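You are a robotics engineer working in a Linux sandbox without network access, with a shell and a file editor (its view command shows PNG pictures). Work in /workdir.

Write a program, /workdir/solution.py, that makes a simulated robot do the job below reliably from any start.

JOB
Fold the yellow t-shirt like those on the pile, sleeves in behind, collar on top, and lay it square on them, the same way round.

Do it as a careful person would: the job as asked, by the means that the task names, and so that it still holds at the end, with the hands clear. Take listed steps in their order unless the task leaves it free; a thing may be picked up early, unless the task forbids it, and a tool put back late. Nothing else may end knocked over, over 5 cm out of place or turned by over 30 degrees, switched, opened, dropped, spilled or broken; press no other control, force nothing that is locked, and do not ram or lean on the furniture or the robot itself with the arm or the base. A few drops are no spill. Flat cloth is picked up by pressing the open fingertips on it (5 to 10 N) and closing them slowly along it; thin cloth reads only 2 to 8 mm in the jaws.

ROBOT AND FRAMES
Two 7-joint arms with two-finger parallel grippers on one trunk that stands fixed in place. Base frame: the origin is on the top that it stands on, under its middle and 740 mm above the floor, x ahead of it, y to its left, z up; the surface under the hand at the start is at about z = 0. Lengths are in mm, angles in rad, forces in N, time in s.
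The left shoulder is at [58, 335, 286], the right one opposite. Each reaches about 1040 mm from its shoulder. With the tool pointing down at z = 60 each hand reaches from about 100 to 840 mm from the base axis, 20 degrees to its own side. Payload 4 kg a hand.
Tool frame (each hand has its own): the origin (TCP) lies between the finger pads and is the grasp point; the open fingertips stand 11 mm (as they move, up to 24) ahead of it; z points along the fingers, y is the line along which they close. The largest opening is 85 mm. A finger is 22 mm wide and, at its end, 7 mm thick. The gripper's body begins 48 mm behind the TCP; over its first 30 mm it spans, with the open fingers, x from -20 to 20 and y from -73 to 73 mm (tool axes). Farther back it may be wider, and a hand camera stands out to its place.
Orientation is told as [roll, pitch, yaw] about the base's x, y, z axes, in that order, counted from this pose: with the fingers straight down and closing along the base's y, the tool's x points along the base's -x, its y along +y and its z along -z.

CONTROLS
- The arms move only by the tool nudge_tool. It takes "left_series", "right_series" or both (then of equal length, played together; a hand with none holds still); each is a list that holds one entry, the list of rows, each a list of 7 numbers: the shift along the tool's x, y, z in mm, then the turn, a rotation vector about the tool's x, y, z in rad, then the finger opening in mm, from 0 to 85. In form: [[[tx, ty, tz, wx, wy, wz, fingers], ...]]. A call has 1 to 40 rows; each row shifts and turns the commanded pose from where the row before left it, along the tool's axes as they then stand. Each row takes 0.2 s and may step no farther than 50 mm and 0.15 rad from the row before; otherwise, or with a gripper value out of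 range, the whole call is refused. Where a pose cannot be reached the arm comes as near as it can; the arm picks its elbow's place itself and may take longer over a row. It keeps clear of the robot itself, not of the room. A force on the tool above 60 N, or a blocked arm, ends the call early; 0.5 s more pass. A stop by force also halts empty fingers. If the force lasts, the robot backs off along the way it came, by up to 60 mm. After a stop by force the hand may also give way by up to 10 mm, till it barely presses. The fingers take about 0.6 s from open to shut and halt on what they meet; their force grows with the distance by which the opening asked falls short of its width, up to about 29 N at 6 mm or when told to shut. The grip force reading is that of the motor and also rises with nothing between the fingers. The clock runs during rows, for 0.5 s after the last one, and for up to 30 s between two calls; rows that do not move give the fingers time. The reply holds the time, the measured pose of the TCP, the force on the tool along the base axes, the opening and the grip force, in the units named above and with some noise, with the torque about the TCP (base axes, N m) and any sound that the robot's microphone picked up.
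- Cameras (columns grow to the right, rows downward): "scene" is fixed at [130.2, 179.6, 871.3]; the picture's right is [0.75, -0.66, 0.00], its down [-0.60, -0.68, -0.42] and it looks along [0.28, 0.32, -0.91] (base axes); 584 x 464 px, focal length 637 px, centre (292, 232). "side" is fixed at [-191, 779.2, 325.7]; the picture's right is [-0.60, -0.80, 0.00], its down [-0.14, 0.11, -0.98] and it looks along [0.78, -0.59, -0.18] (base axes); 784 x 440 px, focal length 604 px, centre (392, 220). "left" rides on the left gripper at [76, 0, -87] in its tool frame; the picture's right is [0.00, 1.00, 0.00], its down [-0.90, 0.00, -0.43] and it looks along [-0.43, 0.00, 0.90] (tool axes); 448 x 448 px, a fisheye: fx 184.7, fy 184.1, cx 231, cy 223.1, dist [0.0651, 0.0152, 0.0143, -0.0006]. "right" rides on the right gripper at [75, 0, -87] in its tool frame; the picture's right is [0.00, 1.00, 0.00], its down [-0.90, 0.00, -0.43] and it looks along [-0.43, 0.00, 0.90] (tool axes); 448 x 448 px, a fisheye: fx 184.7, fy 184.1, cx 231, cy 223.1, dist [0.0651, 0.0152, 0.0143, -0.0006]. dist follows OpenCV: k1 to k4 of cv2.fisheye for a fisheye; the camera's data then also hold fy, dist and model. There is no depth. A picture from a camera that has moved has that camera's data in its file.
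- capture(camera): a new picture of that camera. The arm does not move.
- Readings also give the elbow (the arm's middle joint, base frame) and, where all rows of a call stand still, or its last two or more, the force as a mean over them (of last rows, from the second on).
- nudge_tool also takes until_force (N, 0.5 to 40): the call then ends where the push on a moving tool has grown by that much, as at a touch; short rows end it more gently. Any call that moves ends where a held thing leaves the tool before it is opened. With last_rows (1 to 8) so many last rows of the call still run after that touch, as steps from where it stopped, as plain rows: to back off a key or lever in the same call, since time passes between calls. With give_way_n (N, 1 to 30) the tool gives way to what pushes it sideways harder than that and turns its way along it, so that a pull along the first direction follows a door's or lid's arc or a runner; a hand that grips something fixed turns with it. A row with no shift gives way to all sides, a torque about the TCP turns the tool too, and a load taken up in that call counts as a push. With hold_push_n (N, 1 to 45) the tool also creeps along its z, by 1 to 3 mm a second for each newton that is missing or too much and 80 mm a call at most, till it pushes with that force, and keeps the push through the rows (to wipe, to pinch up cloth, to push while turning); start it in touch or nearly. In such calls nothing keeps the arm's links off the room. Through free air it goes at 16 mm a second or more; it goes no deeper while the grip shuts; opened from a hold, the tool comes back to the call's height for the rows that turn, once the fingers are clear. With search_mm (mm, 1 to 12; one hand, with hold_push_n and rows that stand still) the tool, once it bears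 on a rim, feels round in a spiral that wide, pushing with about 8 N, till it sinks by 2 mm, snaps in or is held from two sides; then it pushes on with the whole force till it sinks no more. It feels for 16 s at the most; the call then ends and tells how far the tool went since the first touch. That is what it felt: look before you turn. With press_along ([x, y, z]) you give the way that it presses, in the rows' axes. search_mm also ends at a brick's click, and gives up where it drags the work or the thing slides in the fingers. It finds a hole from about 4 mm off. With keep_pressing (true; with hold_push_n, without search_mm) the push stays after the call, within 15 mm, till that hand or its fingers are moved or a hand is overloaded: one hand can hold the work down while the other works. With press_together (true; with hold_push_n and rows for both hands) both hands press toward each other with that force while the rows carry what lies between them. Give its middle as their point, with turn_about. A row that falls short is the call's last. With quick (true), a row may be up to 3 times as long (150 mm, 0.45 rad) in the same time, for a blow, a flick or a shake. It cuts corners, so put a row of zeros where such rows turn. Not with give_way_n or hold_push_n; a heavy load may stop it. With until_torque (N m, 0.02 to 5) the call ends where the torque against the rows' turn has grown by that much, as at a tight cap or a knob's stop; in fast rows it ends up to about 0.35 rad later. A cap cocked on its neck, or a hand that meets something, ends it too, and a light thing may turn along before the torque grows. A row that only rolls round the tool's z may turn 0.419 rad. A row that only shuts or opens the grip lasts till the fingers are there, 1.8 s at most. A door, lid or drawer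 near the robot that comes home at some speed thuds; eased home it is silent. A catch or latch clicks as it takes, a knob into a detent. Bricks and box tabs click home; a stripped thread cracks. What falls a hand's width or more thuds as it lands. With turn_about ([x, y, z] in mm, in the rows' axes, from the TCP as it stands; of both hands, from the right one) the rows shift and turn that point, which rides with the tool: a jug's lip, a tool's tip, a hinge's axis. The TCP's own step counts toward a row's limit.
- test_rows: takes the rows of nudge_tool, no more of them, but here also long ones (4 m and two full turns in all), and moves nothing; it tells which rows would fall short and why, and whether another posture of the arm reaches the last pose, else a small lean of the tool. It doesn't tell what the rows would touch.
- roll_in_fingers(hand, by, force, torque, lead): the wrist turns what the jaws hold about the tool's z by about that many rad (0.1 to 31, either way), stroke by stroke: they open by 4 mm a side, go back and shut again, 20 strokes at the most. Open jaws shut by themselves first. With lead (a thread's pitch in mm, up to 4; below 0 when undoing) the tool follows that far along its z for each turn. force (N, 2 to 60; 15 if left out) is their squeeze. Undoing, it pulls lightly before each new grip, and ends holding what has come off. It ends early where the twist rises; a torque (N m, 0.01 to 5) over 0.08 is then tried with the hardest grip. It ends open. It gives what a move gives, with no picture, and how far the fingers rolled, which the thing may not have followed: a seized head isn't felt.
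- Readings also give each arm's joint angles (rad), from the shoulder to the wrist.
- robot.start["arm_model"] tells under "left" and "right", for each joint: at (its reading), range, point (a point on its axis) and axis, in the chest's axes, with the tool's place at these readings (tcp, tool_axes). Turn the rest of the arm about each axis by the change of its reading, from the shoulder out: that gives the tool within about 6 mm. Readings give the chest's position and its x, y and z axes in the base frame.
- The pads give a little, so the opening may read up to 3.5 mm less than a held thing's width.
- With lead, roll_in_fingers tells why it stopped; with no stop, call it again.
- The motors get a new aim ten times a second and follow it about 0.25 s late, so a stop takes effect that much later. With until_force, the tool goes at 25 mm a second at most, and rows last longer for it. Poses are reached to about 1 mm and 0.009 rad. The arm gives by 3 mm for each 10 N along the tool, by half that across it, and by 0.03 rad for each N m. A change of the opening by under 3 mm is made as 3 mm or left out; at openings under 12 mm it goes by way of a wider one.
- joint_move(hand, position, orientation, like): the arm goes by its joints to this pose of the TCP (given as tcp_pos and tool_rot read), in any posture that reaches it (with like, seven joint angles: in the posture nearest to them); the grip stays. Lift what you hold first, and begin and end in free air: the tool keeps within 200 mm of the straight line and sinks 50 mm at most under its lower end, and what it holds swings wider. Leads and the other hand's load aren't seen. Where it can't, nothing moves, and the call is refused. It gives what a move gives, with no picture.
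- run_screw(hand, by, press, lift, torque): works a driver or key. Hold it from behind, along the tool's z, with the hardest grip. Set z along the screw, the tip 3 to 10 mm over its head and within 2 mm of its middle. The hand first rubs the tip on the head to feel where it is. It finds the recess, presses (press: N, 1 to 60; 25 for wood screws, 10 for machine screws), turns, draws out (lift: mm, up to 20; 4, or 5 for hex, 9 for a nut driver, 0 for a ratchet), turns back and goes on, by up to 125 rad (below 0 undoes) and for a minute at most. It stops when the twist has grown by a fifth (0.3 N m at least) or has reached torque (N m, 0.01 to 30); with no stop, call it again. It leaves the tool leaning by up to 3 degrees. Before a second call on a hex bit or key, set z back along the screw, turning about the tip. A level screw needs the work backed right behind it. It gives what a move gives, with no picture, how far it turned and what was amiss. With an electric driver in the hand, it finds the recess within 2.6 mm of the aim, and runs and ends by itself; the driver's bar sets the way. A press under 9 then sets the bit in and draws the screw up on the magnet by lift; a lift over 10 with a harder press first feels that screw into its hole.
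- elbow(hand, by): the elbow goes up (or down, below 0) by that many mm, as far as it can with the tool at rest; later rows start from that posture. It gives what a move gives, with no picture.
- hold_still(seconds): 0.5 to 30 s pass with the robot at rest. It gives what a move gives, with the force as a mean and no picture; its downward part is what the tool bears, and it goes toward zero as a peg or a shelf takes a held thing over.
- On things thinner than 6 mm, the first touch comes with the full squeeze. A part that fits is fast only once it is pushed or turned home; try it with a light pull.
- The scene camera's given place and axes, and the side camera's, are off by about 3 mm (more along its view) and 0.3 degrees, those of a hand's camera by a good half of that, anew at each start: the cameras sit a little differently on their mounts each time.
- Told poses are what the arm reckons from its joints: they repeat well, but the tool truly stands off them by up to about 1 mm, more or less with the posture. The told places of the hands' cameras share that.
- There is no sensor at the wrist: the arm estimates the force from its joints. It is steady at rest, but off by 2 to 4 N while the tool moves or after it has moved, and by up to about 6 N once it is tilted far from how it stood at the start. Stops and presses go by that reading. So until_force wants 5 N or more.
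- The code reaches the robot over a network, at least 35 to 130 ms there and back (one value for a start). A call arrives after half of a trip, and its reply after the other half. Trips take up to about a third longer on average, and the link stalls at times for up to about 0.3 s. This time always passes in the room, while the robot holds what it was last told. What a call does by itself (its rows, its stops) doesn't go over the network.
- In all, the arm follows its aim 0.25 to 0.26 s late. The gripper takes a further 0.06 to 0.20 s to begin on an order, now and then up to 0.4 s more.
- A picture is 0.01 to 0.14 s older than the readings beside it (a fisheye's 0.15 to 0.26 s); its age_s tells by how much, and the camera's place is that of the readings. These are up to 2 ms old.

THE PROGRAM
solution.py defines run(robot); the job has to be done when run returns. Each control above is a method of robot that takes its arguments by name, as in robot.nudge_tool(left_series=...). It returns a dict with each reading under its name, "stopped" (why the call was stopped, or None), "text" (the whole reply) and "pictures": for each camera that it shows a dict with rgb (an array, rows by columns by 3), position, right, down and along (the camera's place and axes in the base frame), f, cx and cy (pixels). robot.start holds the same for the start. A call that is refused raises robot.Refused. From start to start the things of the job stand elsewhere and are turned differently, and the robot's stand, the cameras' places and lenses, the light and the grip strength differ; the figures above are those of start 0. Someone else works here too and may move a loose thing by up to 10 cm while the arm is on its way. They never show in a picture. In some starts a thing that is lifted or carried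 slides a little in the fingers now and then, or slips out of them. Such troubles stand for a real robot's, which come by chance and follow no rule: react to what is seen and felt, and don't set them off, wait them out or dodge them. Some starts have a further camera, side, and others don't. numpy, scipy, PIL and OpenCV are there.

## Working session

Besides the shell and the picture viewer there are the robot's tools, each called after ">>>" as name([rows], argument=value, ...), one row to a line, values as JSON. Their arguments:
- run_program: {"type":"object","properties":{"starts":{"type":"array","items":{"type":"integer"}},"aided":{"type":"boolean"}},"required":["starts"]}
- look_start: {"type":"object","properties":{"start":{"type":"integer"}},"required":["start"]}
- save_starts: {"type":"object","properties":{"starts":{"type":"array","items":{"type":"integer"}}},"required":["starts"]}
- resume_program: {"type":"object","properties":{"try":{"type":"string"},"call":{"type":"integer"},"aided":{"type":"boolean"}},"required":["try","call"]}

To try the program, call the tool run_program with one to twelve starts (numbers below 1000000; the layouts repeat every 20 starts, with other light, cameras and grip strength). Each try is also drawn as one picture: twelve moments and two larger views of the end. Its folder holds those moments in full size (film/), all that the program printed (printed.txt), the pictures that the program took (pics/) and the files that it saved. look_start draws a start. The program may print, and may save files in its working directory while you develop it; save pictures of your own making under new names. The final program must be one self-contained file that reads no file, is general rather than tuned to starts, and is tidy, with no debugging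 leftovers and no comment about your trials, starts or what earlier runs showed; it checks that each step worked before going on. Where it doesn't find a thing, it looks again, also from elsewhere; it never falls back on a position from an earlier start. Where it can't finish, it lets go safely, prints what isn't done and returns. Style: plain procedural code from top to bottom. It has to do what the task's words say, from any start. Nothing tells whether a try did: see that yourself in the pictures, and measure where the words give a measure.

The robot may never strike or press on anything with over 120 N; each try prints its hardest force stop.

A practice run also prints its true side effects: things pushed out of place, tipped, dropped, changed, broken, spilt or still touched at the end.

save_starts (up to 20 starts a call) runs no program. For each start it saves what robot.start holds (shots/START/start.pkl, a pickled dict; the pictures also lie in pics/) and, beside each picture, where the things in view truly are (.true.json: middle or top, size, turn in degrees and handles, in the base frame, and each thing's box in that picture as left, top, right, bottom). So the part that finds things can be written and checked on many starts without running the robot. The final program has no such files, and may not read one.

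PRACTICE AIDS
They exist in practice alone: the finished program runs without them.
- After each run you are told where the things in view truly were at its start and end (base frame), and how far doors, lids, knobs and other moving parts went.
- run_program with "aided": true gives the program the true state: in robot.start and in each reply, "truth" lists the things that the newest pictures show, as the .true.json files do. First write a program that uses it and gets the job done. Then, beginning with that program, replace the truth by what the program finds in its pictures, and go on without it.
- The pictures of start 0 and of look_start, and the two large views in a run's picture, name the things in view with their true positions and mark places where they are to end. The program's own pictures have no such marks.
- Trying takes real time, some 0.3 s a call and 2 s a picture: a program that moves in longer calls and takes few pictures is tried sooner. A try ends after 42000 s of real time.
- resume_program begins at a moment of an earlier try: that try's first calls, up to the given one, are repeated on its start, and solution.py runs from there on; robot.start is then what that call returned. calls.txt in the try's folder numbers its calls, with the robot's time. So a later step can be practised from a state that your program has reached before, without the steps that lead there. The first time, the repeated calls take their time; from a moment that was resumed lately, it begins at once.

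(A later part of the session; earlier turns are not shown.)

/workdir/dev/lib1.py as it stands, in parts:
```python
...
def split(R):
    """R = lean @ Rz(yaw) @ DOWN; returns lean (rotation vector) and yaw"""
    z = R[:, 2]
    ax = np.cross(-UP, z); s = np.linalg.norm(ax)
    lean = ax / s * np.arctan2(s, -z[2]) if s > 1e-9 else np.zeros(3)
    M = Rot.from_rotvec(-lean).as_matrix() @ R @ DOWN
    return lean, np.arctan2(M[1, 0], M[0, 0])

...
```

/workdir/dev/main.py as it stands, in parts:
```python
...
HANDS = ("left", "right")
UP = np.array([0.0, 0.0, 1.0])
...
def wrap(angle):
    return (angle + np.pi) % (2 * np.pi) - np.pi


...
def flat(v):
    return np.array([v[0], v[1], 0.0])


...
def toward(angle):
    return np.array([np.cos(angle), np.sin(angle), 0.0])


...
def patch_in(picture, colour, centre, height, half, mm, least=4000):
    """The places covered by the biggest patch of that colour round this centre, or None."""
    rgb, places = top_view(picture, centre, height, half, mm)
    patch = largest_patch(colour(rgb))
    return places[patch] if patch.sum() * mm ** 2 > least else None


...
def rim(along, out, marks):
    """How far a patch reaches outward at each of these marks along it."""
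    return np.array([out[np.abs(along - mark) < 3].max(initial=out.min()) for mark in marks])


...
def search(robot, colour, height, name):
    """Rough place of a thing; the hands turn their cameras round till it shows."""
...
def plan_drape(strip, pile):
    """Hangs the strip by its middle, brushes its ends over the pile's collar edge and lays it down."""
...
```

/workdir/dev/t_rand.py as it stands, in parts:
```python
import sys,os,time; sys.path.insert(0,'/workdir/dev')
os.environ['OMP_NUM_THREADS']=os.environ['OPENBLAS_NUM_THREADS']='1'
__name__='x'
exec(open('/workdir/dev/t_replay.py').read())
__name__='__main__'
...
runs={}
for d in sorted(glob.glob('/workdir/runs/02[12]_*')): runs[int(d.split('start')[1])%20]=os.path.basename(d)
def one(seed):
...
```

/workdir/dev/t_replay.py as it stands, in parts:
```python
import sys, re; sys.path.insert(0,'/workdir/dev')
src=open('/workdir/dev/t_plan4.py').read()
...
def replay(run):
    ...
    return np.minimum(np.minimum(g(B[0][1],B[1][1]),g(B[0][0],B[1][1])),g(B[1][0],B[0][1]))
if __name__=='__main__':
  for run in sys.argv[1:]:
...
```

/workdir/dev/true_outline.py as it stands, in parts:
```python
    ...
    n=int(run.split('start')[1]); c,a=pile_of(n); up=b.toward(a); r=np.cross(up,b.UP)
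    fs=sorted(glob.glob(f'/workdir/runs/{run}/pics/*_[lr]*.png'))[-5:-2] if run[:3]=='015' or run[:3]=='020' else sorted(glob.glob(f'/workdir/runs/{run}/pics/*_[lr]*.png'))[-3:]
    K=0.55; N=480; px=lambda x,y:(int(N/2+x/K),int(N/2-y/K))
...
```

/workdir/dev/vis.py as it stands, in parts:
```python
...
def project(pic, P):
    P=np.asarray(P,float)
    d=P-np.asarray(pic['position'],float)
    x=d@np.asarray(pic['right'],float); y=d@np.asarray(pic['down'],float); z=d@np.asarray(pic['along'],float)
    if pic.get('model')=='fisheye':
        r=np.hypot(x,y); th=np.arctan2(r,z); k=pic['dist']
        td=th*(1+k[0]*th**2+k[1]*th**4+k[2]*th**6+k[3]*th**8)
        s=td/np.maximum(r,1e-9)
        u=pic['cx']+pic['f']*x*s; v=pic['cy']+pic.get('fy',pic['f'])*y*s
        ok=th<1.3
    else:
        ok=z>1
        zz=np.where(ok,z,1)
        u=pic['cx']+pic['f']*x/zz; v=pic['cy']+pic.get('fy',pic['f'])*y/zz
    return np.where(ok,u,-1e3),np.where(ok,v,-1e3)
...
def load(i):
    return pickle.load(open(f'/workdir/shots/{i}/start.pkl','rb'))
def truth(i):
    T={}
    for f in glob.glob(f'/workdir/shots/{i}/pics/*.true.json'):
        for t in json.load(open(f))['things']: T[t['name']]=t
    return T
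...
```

View /workdir/pics/f23.png

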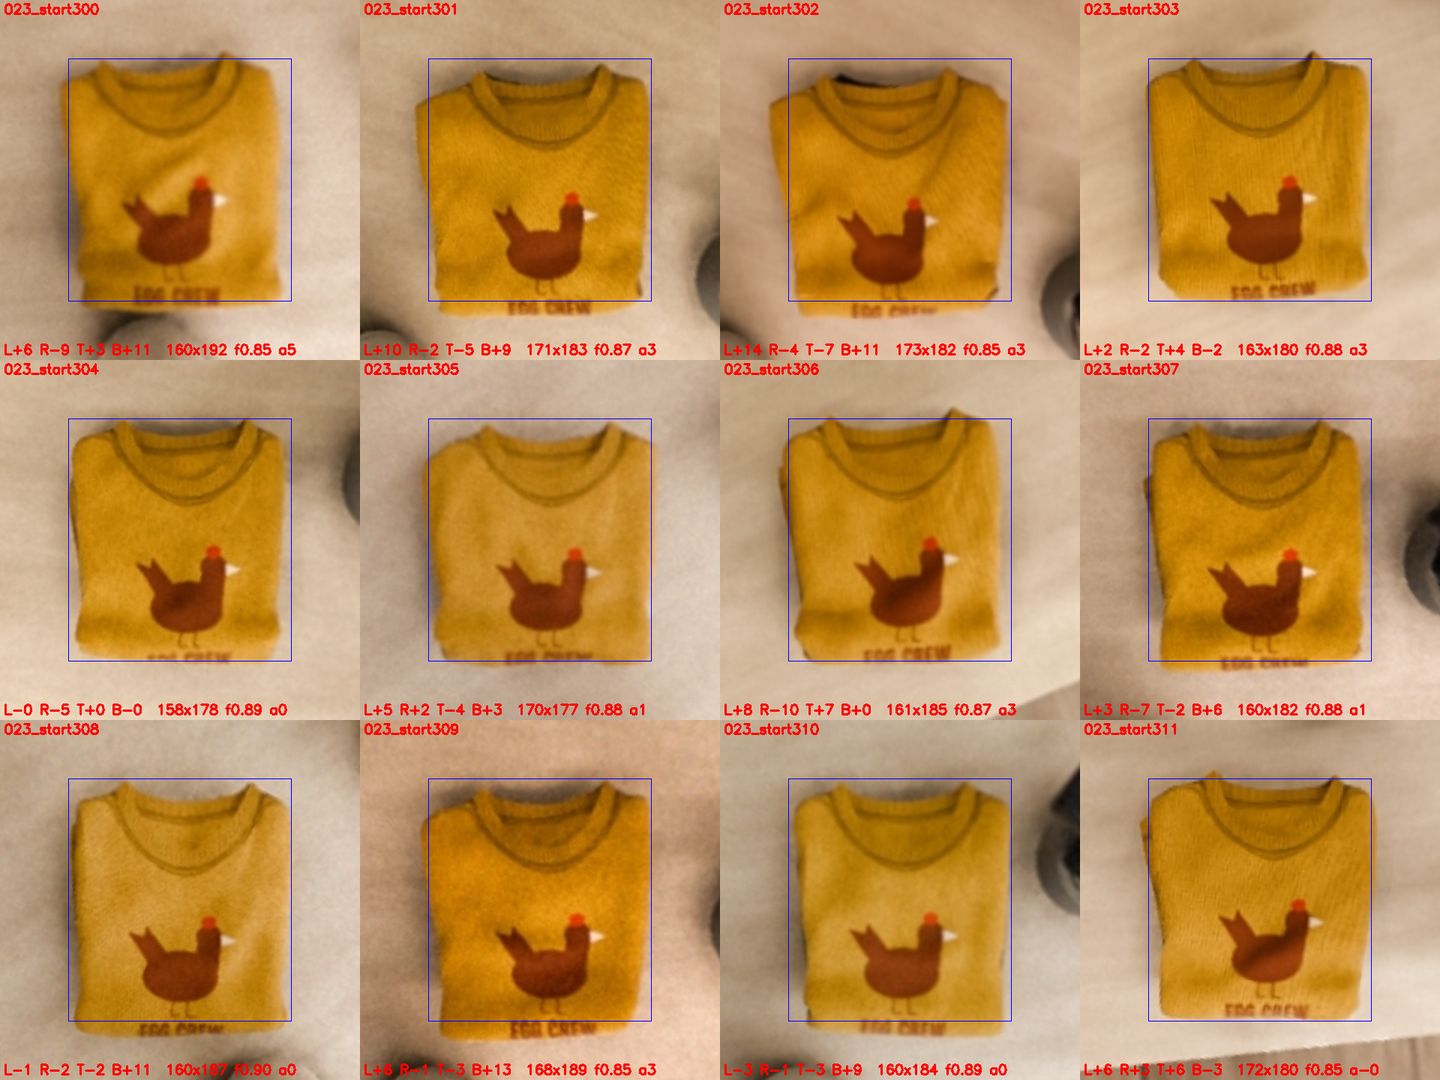

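```bash
cd /workdir; python dev/true_outline.py tmp.png $(ls runs | grep -E '^02[12]_') > /tmp/out.txt; python - <<'E'
import re,sys,glob,numpy as np
sys.path.insert(0,'dev')
from vis import truth
import main as b
rows=[]
for l in open('/tmp/out.txt'):
    n=int(re.match(r'start(\d+)',l)[1]); T,B=map(int,re.search(r'T([-+]\d+) B([-+]\d+)',l).groups()); L,R=map(int,re.search(r'\| L([-+]\d+) R([-+]\d+)',l).groups())
    d=glob.glob(f'runs/02[12]_start{n}')[0]; log=open(d+'/log.txt').read()
    m=re.findall(r'# look_at_pile middle \[(.*?)\] dir (\S+)',log)[-1]; mid=b.flat(np.array(m[0].split(),float))
    p=truth(n%20).get('folded blue t-shirt') or dict(centre=[111,145,30],yaw=143); up=b.toward(np.radians(p['yaw']+90)); e=mid-b.flat(p['centre'])
    fam='B' if n%20 in (3,4,6,11,13,14,15,18) else 'A'
    rows.append((fam,(T-B)/2+(3 if '022' in d else 0),e@up,(R-L)/2,e@np.cross(up,b.UP),np.degrees(b.wrap(np.radians(float(m[1])-p['yaw'])))))
for f in 'AB':
    a=np.array([r[1:] for r in rows if r[0]==f]); print(f,len(a),'along result/pile-meas, across result/pile-meas, angle: mean',a.mean(0).round(1),'sd',a.std(0).round(1))
E
```

```text
A 12 along result/pile-meas, across result/pile-meas, angle: mean [ 2.7 -2.9 -3.   0.4  0.3] sd [4.6 1.7 4.2 1.3 0.4]
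B 12 along result/pile-meas, across result/pile-meas, angle: mean [ 5.7 -1.8 -4.2 -1.1  0.2] sd [3.2 1.4 3.9 1.4 0.3]
```

>>> run_program(starts=[312,313,314,315,316,317,318,319,331,334,324,322], aided=false)

```text
start 312: the program ran to its end; ended at 159 s after 90 calls; force stops 0; side effects: none; picture: runs/024_start312/film.png
truly, at the start (base frame, mm): yellow t-shirt middle [405.0, 433.0, 2.0], its own corners (two of the hem, then the upper outer ends) [[412.0, 659.0, 2.0], [191.0, 505.0, 4.0], [283.0, 241.0, 3.0], [627.0, 480.0, 3.0]], the middle of its top edge [497.0, 300.0, 2.0], 100% lying open; folded blue t-shirt middle [180.0, 107.0, 30.0], turned -166.0 degrees; folded green t-shirt middle [185.0, 101.0, 10.0], turned -169.0 degrees
truly, at the end (base frame, mm): yellow t-shirt middle [174.0, 115.0, 53.0], its own corners (two of the hem, then the upper outer ends) [[240.0, 51.0, 53.0], [167.0, 32.0, 50.0], [216.0, 81.0, 46.0], [145.0, 83.0, 58.0]], the middle of its top edge [194.0, 27.0, 44.0], 29% lying open; folded blue t-shirt middle [180.0, 107.0, 30.0], turned -166.0 degrees; folded green t-shirt middle [185.0, 101.0, 10.0], turned -169.0 degrees
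The t-shirt lies folded on the pile; its edges are within 5 mm of the pile's.

start 313: the program ran to its end; ended at 158 s after 89 calls; force stops 0; side effects: none; picture: runs/024_start313/film.png
truly, at the start (base frame, mm): yellow t-shirt middle [457.0, -274.0, 2.0], its own corners (two of the hem, then the upper outer ends) [[682.0, -251.0, 2.0], [501.0, -52.0, 4.0], [252.0, -178.0, 3.0], [532.0, -488.0, 3.0]], the middle of its top edge [338.0, -382.0, 2.0], 100% lying open; folded blue t-shirt middle [250.0, 57.0, 30.0], turned 132.0 degrees; folded green t-shirt middle [244.0, 51.0, 10.0], turned 130.0 degrees
truly, at the end (base frame, mm): yellow t-shirt middle [259.0, 60.0, 53.0], its own corners (two of the hem, then the upper outer ends) [[238.0, -21.0, 47.0], [186.0, 26.0, 51.0], [261.0, -1.0, 55.0], [208.0, 63.0, 56.0]], the middle of its top edge [197.0, -7.0, 42.0], 29% lying open; folded blue t-shirt middle [250.0, 57.0, 30.0], turned 132.0 degrees; folded green t-shirt middle [244.0, 51.0, 10.0], turned 130.0 degrees
The t-shirt lies folded on the pile; its edges are within 8 mm of the pile's.

start 314: the program ran to its end; ended at 175 s after 90 calls; force stops 0; side effects: none; picture: runs/024_start314/film.png
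truly, at the start (base frame, mm): yellow t-shirt middle [303.0, -176.0, 2.0], its own corners (two of the hem, then the upper outer ends) [[529.0, -178.0, 2.0], [371.0, 40.0, 4.0], [109.0, -58.0, 3.0], [354.0, -397.0, 3.0]], the middle of its top edge [172.0, -270.0, 2.0], 100% lying open; folded blue t-shirt middle [111.0, 145.0, 30.0], turned 143.0 degrees; folded green t-shirt middle [111.0, 132.0, 10.0], turned 141.0 degrees
truly, at the end (base frame, mm): yellow t-shirt middle [116.0, 155.0, 52.0], its own corners (two of the hem, then the upper outer ends) [[111.0, 71.0, 49.0], [49.0, 116.0, 48.0], [120.0, 101.0, 48.0], [75.0, 139.0, 52.0]], the middle of its top edge [58.0, 84.0, 42.0], 30% lying open; folded blue t-shirt middle [111.0, 145.0, 30.0], turned 143.0 degrees; folded green t-shirt middle [111.0, 132.0, 10.0], turned 141.0 degrees
The t-shirt lies folded on the pile; its edges are within 7 mm of the pile's.

start 315: the program ran to its end; ended at 147 s after 84 calls; force stops 0; side effects: none; picture: runs/024_start315/film.png
truly, at the start (base frame, mm): yellow t-shirt middle [457.0, -314.0, 2.0], its own corners (two of the hem, then the upper outer ends) [[679.0, -270.0, 2.0], [480.0, -89.0, 4.0], [244.0, -238.0, 3.0], [553.0, -519.0, 3.0]], the middle of its top edge [349.0, -433.0, 2.0], 100% lying open; folded blue t-shirt middle [224.0, -10.0, 30.0], turned 126.0 degrees; folded green t-shirt middle [215.0, -12.0, 10.0], turned 123.0 degrees
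truly, at the end (base frame, mm): yellow t-shirt middle [230.0, -9.0, 55.0], its own corners (two of the hem, then the upper outer ends) [[193.0, -74.0, 55.0], [160.0, -38.0, 51.0], [184.0, -34.0, 53.0], [184.0, 2.0, 56.0]], the middle of its top edge [157.0, -63.0, 42.0], 27% lying open; folded blue t-shirt middle [224.0, -10.0, 30.0], turned 126.0 degrees; folded green t-shirt middle [215.0, -12.0, 10.0], turned 123.0 degrees
The t-shirt lies folded on the pile; its edges are within 10 mm of the pile's.

start 316: the program ran to its end; ended at 168 s after 91 calls; force stops 0; side effects: none; picture: runs/024_start316/film.png
truly, at the start (base frame, mm): yellow t-shirt middle [353.0, 476.0, 2.0], its own corners (two of the hem, then the upper outer ends) [[313.0, 699.0, 2.0], [128.0, 503.0, 4.0], [273.0, 264.0, 3.0], [560.0, 568.0, 3.0]], the middle of its top edge [470.0, 366.0, 2.0], 100% lying open; folded blue t-shirt middle [141.0, 123.0, 30.0], turned -116.0 degrees; folded green t-shirt middle [154.0, 127.0, 10.0], turned -119.0 degrees
truly, at the end (base frame, mm): yellow t-shirt middle [121.0, 131.0, 53.0], its own corners (two of the hem, then the upper outer ends) [[207.0, 140.0, 53.0], [170.0, 64.0, 48.0], [162.0, 123.0, 46.0], [146.0, 93.0, 60.0]], the middle of its top edge [203.0, 95.0, 42.0], 30% lying open; folded blue t-shirt middle [141.0, 123.0, 30.0], turned -116.0 degrees; folded green t-shirt middle [154.0, 127.0, 10.0], turned -119.0 degrees
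The t-shirt lies folded on the pile; its edges are within 11 mm of the pile's.

start 317: the program ran to its end; ended at 158 s after 89 calls; force stops 0; side effects: none; picture: runs/024_start317/film.png
truly, at the start (base frame, mm): yellow t-shirt middle [411.0, 402.0, 2.0], its own corners (two of the hem, then the upper outer ends) [[401.0, 628.0, 2.0], [192.0, 458.0, 4.0], [304.0, 202.0, 3.0], [629.0, 465.0, 3.0]], the middle of its top edge [512.0, 277.0, 2.0], 100% lying open; folded blue t-shirt middle [184.0, 82.0, 30.0], turned -99.0 degrees; folded green t-shirt middle [190.0, 85.0, 10.0], turned -102.0 degrees
truly, at the end (base frame, mm): yellow t-shirt middle [175.0, 88.0, 53.0], its own corners (two of the hem, then the upper outer ends) [[250.0, 122.0, 53.0], [243.0, 24.0, 49.0], [223.0, 89.0, 46.0], [201.0, 41.0, 56.0]], the middle of its top edge [266.0, 72.0, 42.0], 30% lying open; folded blue t-shirt middle [184.0, 82.0, 30.0], turned -99.0 degrees; folded green t-shirt middle [190.0, 85.0, 10.0], turned -102.0 degrees
The t-shirt lies folded on the pile; its edges are within 7 mm of the pile's.

start 318: the program ran to its end; ended at 151 s after 89 calls; force stops 0; side effects: none; picture: runs/024_start318/film.png
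truly, at the start (base frame, mm): yellow t-shirt middle [555.0, -351.0, 2.0], its own corners (two of the hem, then the upper outer ends) [[780.0, -320.0, 2.0], [592.0, -128.0, 4.0], [347.0, -263.0, 3.0], [639.0, -562.0, 3.0]], the middle of its top edge [440.0, -463.0, 2.0], 100% lying open; folded blue t-shirt middle [249.0, -66.0, 30.0], turned 157.0 degrees; folded green t-shirt middle [253.0, -79.0, 10.0], turned 154.0 degrees
truly, at the end (base frame, mm): yellow t-shirt middle [251.0, -61.0, 54.0], its own corners (two of the hem, then the upper outer ends) [[257.0, -139.0, 55.0], [214.0, -111.0, 51.0], [236.0, -123.0, 49.0], [197.0, -81.0, 62.0]], the middle of its top edge [214.0, -142.0, 42.0], 28% lying open; folded blue t-shirt middle [249.0, -66.0, 30.0], turned 157.0 degrees; folded green t-shirt middle [253.0, -79.0, 10.0], turned 154.0 degrees
The t-shirt lies folded on the pile; its edges are within 6 mm of the pile's.

start 319: the program ran to its end; ended at 161 s after 90 calls; force stops 0; side effects: none; picture: runs/024_start319/film.png
truly, at the start (base frame, mm): yellow t-shirt middle [432.0, 446.0, 2.0], its own corners (two of the hem, then the upper outer ends) [[391.0, 669.0, 2.0], [207.0, 473.0, 4.0], [353.0, 234.0, 3.0], [639.0, 539.0, 3.0]], the middle of its top edge [549.0, 336.0, 2.0], 100% lying open; folded blue t-shirt middle [199.0, 165.0, 30.0], turned -119.0 degrees; folded green t-shirt middle [213.0, 168.0, 10.0], turned -122.0 degrees
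truly, at the end (base frame, mm): yellow t-shirt middle [191.0, 173.0, 53.0], its own corners (two of the hem, then the upper outer ends) [[275.0, 184.0, 48.0], [236.0, 106.0, 50.0], [245.0, 162.0, 47.0], [220.0, 132.0, 58.0]], the middle of its top edge [273.0, 132.0, 42.0], 29% lying open; folded blue t-shirt middle [199.0, 165.0, 30.0], turned -119.0 degrees; folded green t-shirt middle [213.0, 168.0, 10.0], turned -122.0 degrees
The t-shirt lies folded on the pile; its edges are within 11 mm of the pile's.

start 331: the program ran to its end; ended at 165 s after 90 calls; force stops 0; side effects: none; picture: runs/024_start331/film.png
truly, at the start (base frame, mm): yellow t-shirt middle [372.0, -219.0, 2.0], its own corners (two of the hem, then the upper outer ends) [[588.0, -150.0, 2.0], [369.0, 8.0, 4.0], [151.0, -167.0, 3.0], [490.0, -412.0, 3.0]], the middle of its top edge [278.0, -349.0, 2.0], 100% lying open; folded blue t-shirt middle [199.0, 93.0, 30.0], turned 129.0 degrees
truly, at the end (base frame, mm): yellow t-shirt middle [205.0, 97.0, 55.0], its own corners (two of the hem, then the upper outer ends) [[174.0, 20.0, 48.0], [141.0, 64.0, 57.0], [172.0, 67.0, 54.0], [152.0, 111.0, 62.0]], the middle of its top edge [135.0, 44.0, 42.0], 27% lying open; folded blue t-shirt middle [199.0, 93.0, 30.0], turned 129.0 degrees; folded green t-shirt middle [191.0, 89.0, 10.0], turned 126.0 degrees
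The t-shirt lies folded on the pile; its edges are within 5 mm of the pile's.

start 334: the program ran to its end; ended at 164 s after 90 calls; force stops 0; side effects: none; picture: runs/024_start334/film.png
truly, at the start (base frame, mm): yellow t-shirt middle [303.0, -176.0, 2.0], its own corners (two of the hem, then the upper outer ends) [[529.0, -178.0, 2.0], [371.0, 40.0, 4.0], [109.0, -58.0, 3.0], [354.0, -397.0, 3.0]], the middle of its top edge [172.0, -270.0, 2.0], 100% lying open; folded blue t-shirt middle [111.0, 145.0, 30.0], turned 143.0 degrees; folded green t-shirt middle [111.0, 132.0, 10.0], turned 141.0 degrees
truly, at the end (base frame, mm): yellow t-shirt middle [115.0, 152.0, 52.0], its own corners (two of the hem, then the upper outer ends) [[147.0, 53.0, 50.0], [55.0, 120.0, 48.0], [107.0, 97.0, 46.0], [66.0, 126.0, 55.0]], the middle of its top edge [55.0, 82.0, 42.0], 31% lying open; folded blue t-shirt middle [111.0, 145.0, 30.0], turned 143.0 degrees; folded green t-shirt middle [111.0, 132.0, 10.0], turned 141.0 degrees
The t-shirt lies folded on the pile; its edges are within 9 mm of the pile's.

start 324: the program ran to its end; ended at 152 s after 85 calls; force stops 0; side effects: none; picture: runs/024_start324/film.png
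truly, at the start (base frame, mm): yellow t-shirt middle [447.0, -359.0, 2.0], its own corners (two of the hem, then the upper outer ends) [[673.0, -337.0, 2.0], [493.0, -137.0, 4.0], [242.0, -262.0, 3.0], [522.0, -573.0, 3.0]], the middle of its top edge [327.0, -466.0, 2.0], 100% lying open; folded blue t-shirt middle [185.0, -73.0, 30.0], turned 144.0 degrees; folded green t-shirt middle [185.0, -86.0, 10.0], turned 141.0 degrees
truly, at the end (base frame, mm): yellow t-shirt middle [191.0, -71.0, 53.0], its own corners (two of the hem, then the upper outer ends) [[185.0, -159.0, 52.0], [119.0, -104.0, 47.0], [186.0, -125.0, 55.0], [145.0, -70.0, 53.0]], the middle of its top edge [138.0, -147.0, 41.0], 29% lying open; folded blue t-shirt middle [185.0, -73.0, 30.0], turned 144.0 degrees; folded green t-shirt middle [185.0, -86.0, 10.0], turned 141.0 degrees
The t-shirt lies folded on the pile; its edges are within 6 mm of the pile's.

start 322: the program ran to its end; ended at 163 s after 91 calls; force stops 0; side effects: none; picture: runs/024_start322/film.png
truly, at the start (base frame, mm): yellow t-shirt middle [367.0, 437.0, 2.0], its own corners (two of the hem, then the upper outer ends) [[364.0, 663.0, 2.0], [150.0, 501.0, 4.0], [253.0, 241.0, 3.0], [586.0, 494.0, 3.0]], the middle of its top edge [464.0, 309.0, 2.0], 100% lying open; folded blue t-shirt middle [160.0, 120.0, 30.0], turned -112.0 degrees; folded green t-shirt middle [172.0, 124.0, 10.0], turned -114.0 degrees
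truly, at the end (base frame, mm): yellow t-shirt middle [154.0, 132.0, 53.0], its own corners (two of the hem, then the upper outer ends) [[234.0, 143.0, 52.0], [209.0, 68.0, 50.0], [203.0, 122.0, 46.0], [193.0, 97.0, 56.0]], the middle of its top edge [237.0, 103.0, 42.0], 29% lying open; folded blue t-shirt middle [159.0, 120.0, 30.0], turned -112.0 degrees; folded green t-shirt middle [172.0, 124.0, 10.0], turned -114.0 degrees
The t-shirt lies folded on the pile; its edges are within 15 mm of the pile's.
```

```bash
cd /workdir; md5sum solution.py runs/024_start322/solution.py; python dev/final.py f.png $(ls runs | grep ^024_); python -c "
from PIL import Image; im=Image.open('/workdir/pics/f.png'); im.resize((im.width*3//4,im.height*3//4),Image.LANCZOS).save('/workdir/pics/f24.png')"; cat runs/02[34]_*/printed.txt | sort | uniq -c | cut -c1-100
```

```text
b74463606dfa970419a3c27e3492ceeb  solution.py
b74463606dfa970419a3c27e3492ceeb  runs/024_start322/solution.py
024_start312 L+0 R+6 T+5 B+0  169x183 f0.87 a-1
024_start313 L+8 R-8 T+6 B+7  162x191 f0.86 a3
024_start314 L+4 R+8 T+3 B+3  175x184 f0.86 a1
024_start315 L+2 R-13 T+7 B-4  152x181 f0.90 a0
024_start316 L+11 R-1 T-9 B+19  173x189 f0.84 a4
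024_start317 L+13 R-8 T+3 B+3  168x184 f0.89 a-0
024_start318 L-0 R-3 T+6 B+1  160x184 f0.89 a0
024_start319 L+14 R-7 T+4 B+5  169x186 f0.85 a5
024_start322 L+21 R-10 T+8 B+2  174x189 f0.82 a6
024_start324 L+8 R-2 T+7 B-2  169x184 f0.83 a2
024_start331 L-1 R-4 T+5 B+1  158x184 f0.89 a0
024_start334 L+11 R+6 T+5 B+1  180x184 f0.85 a-1
      2 The t-shirt lies folded on the pile; its edges are within 10 mm of the pile's.
      3 The t-shirt lies folded on the pile; its edges are within 11 mm of the pile's.
      1 The t-shirt lies folded on the pile; its edges are within 12 mm of the pile's.
      1 The t-shirt lies folded on the pile; its edges are within 15 mm of the pile's.
      1 The t-shirt lies folded on the pile; its edges are within 3 mm of the pile's.
      2 The t-shirt lies folded on the pile; its edges are within 4 mm of the pile's.
      2 The t-shirt lies folded on the pile; its edges are within 5 mm of the pile's.
      4 The t-shirt lies folded on the pile; its edges are within 6 mm of the pile's.
      4 The t-shirt lies folded on the pile; its edges are within 7 mm of the pile's.
      2 The t-shirt lies folded on the pile; its edges are within 8 mm of the pile's.
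      2 The t-shirt lies folded on the pile; its edges are within 9 mm of the pile's.
```

View /workdir/pics/f24.png

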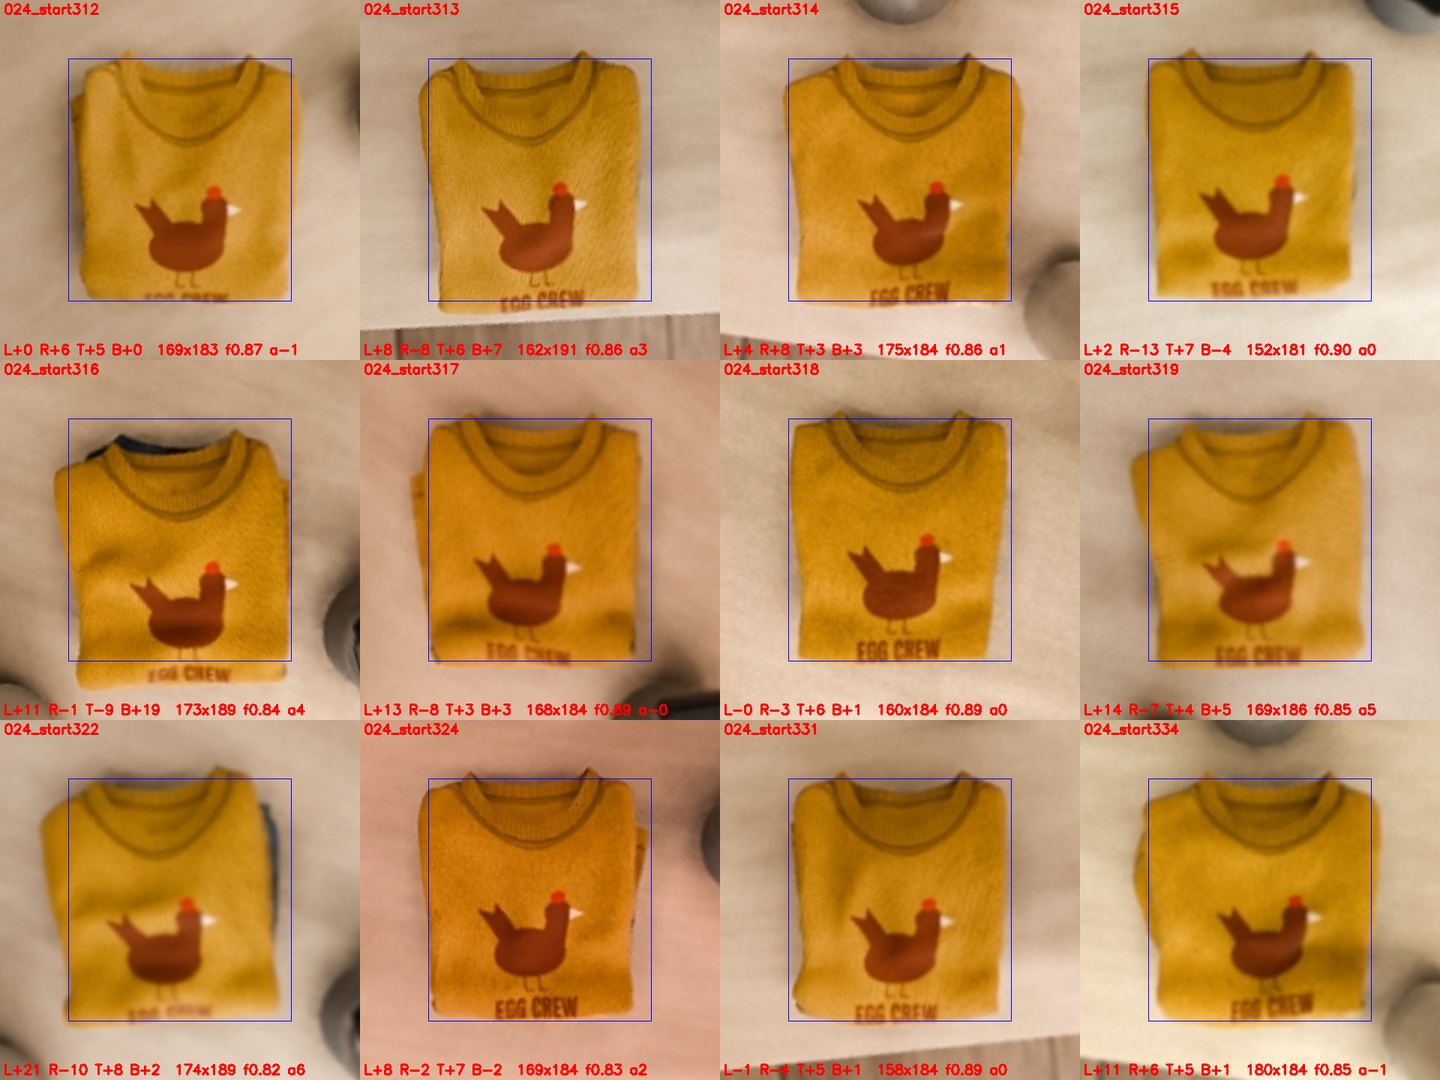

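```bash
cd /workdir; cat > dev/t_lean.py <<'E'
import sys,os,glob,re,pickle; sys.path.insert(0,'/workdir/dev')
os.environ['OMP_NUM_THREADS']=os.environ['OPENBLAS_NUM_THREADS']='1'
__name__='x'
exec(open('/workdir/dev/t_replay.py').read())
__name__='__main__'
from vis import loadpic
runs={int(d.split('start')[1])%20:os.path.basename(d) for d in sorted(glob.glob('/workdir/runs/02[12]_*'))}
def lean(k):
    strip,pile=replay(runs[k]); st=plan_drape(strip,pile)
    hs=sorted(HANDS,key=lambda h:st[h][17][0]@pile['right'])
    return [float(st[h][17][2]@-pile['up']) for h in hs]
if not os.path.exists('/tmp/leans.pkl'):
    from multiprocessing import Pool
    with Pool(2) as P: pickle.dump(P.map(lean,range(20)),open('/tmp/leans.pkl','wb'))
LE=pickle.load(open('/tmp/leans.pkl','rb')); rows=[]
for d in sorted(sum((glob.glob(f'/workdir/runs/{p}_*') for p in sys.argv[1:]),[])):
    n=int(d.split('start')[1]); p=truth(n%20).get('folded blue t-shirt') or dict(centre=[111,145,30],yaw=143)
    c=flat(p['centre']); up=toward(np.radians(p['yaw']+90)); r=np.cross(up,UP)
    pic=min((q for q in map(loadpic,sorted(glob.glob(d+'/pics/*_[lr]*.png'))[-7:]) if q['position'][2]>300),key=lambda q:np.linalg.norm(flat(q['position'])-c))
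    P=patch_in(pic,yellow_cells,c,52,200,1.0); x,y=(P-c)@r,(P-c)@up
    tips=[]
    for s in (-1,1):
        m=(s*x>20)&(s*x<70); k=np.argmax(np.where(m,y,-999)); tips.append((x[k],y[k]))
    fold=[-rim(x,-y,[s*45])[0] for s in (-1,1)]; mid=(rim(y,x,[-70])[0]-rim(y,-x,[-70])[0])/2
    off=3*('/021_' in d)
    rows.append((*LE[n%20],tips[0][1]-off,tips[1][1]-off,fold[0]-off,fold[1]-off,(tips[0][0]+tips[1][0])/2,mid))
A=np.array(rows); print(len(A))
def fit(name,X,y):
    X=np.c_[X,np.ones(len(y))]; b,*_=np.linalg.lstsq(X,y,rcond=None); res=y-X@b; se=np.sqrt(np.diag(np.linalg.inv(X.T@X))*res.var()); print(name,'coef',b.round(1),'+-',se.round(1),'sd %.1f -> %.1f'%(y.std(),res.std()),'mean %.1f'%y.mean())
for name,j in (('left tip y',2),('right tip y',3),('left fold y',4),('right fold y',5),('collar x',6),('fold x',7)): fit(name,A[:,:2],A[:,j])
fit('tip diff',A[:,0]-A[:,1],A[:,2]-A[:,3]); fit('fold diff',A[:,0]-A[:,1],A[:,4]-A[:,5])
print(np.round(LE,2).tolist())
E
python dev/t_lean.py 021 022 023 024
```

```text
48
left tip y coef [ 8.6  1.9 87. ] +- [2.  2.2 0.7] sd 5.4 -> 4.5 mean 87.8
right tip y coef [ 3.9  4.3 88.3] +- [1.7 1.8 0.6] sd 4.3 -> 3.8 mean 89.1
left fold y coef [  9.8   3.8 -91.6] +- [2.3 2.4 0.8] sd 6.2 -> 5.1 mean -90.5
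right fold y coef [  6.1   4.4 -88.7] +- [2.1 2.3 0.7] sd 5.4 -> 4.8 mean -87.8
collar x coef [ 3.7 -2.9 -0.1] +- [3.2 3.4 1.1] sd 7.3 -> 7.1 mean -0.2
fold x coef [-1.8 -3.7 -0.2] +- [1.5 1.6 0.5] sd 3.6 -> 3.3 mean -0.8
tip diff coef [ 3.6 -1.1] +- [1.1 0.5] sd 3.6 -> 3.2 mean -1.3
fold diff coef [ 2.3 -2.6] +- [1.2 0.5] sd 3.6 -> 3.5 mean -2.7
[[-0.22, -0.06], [-0.41, 0.03], [-0.4, 0.06], [0.39, 0.31], [0.33, 0.31], [0.33, 0.17], [0.36, 0.34], [-0.28, 0.04], [0.27, -0.04], [-0.38, 0.07], [-0.34, 0.0], [0.28, 0.51], [0.25, 0.2], [0.31, 0.46], [0.35, -0.62], [0.35, 0.35], [-0.44, -0.01], [-0.17, 0.23], [0.39, 0.26], [-0.29, 0.19]]
```

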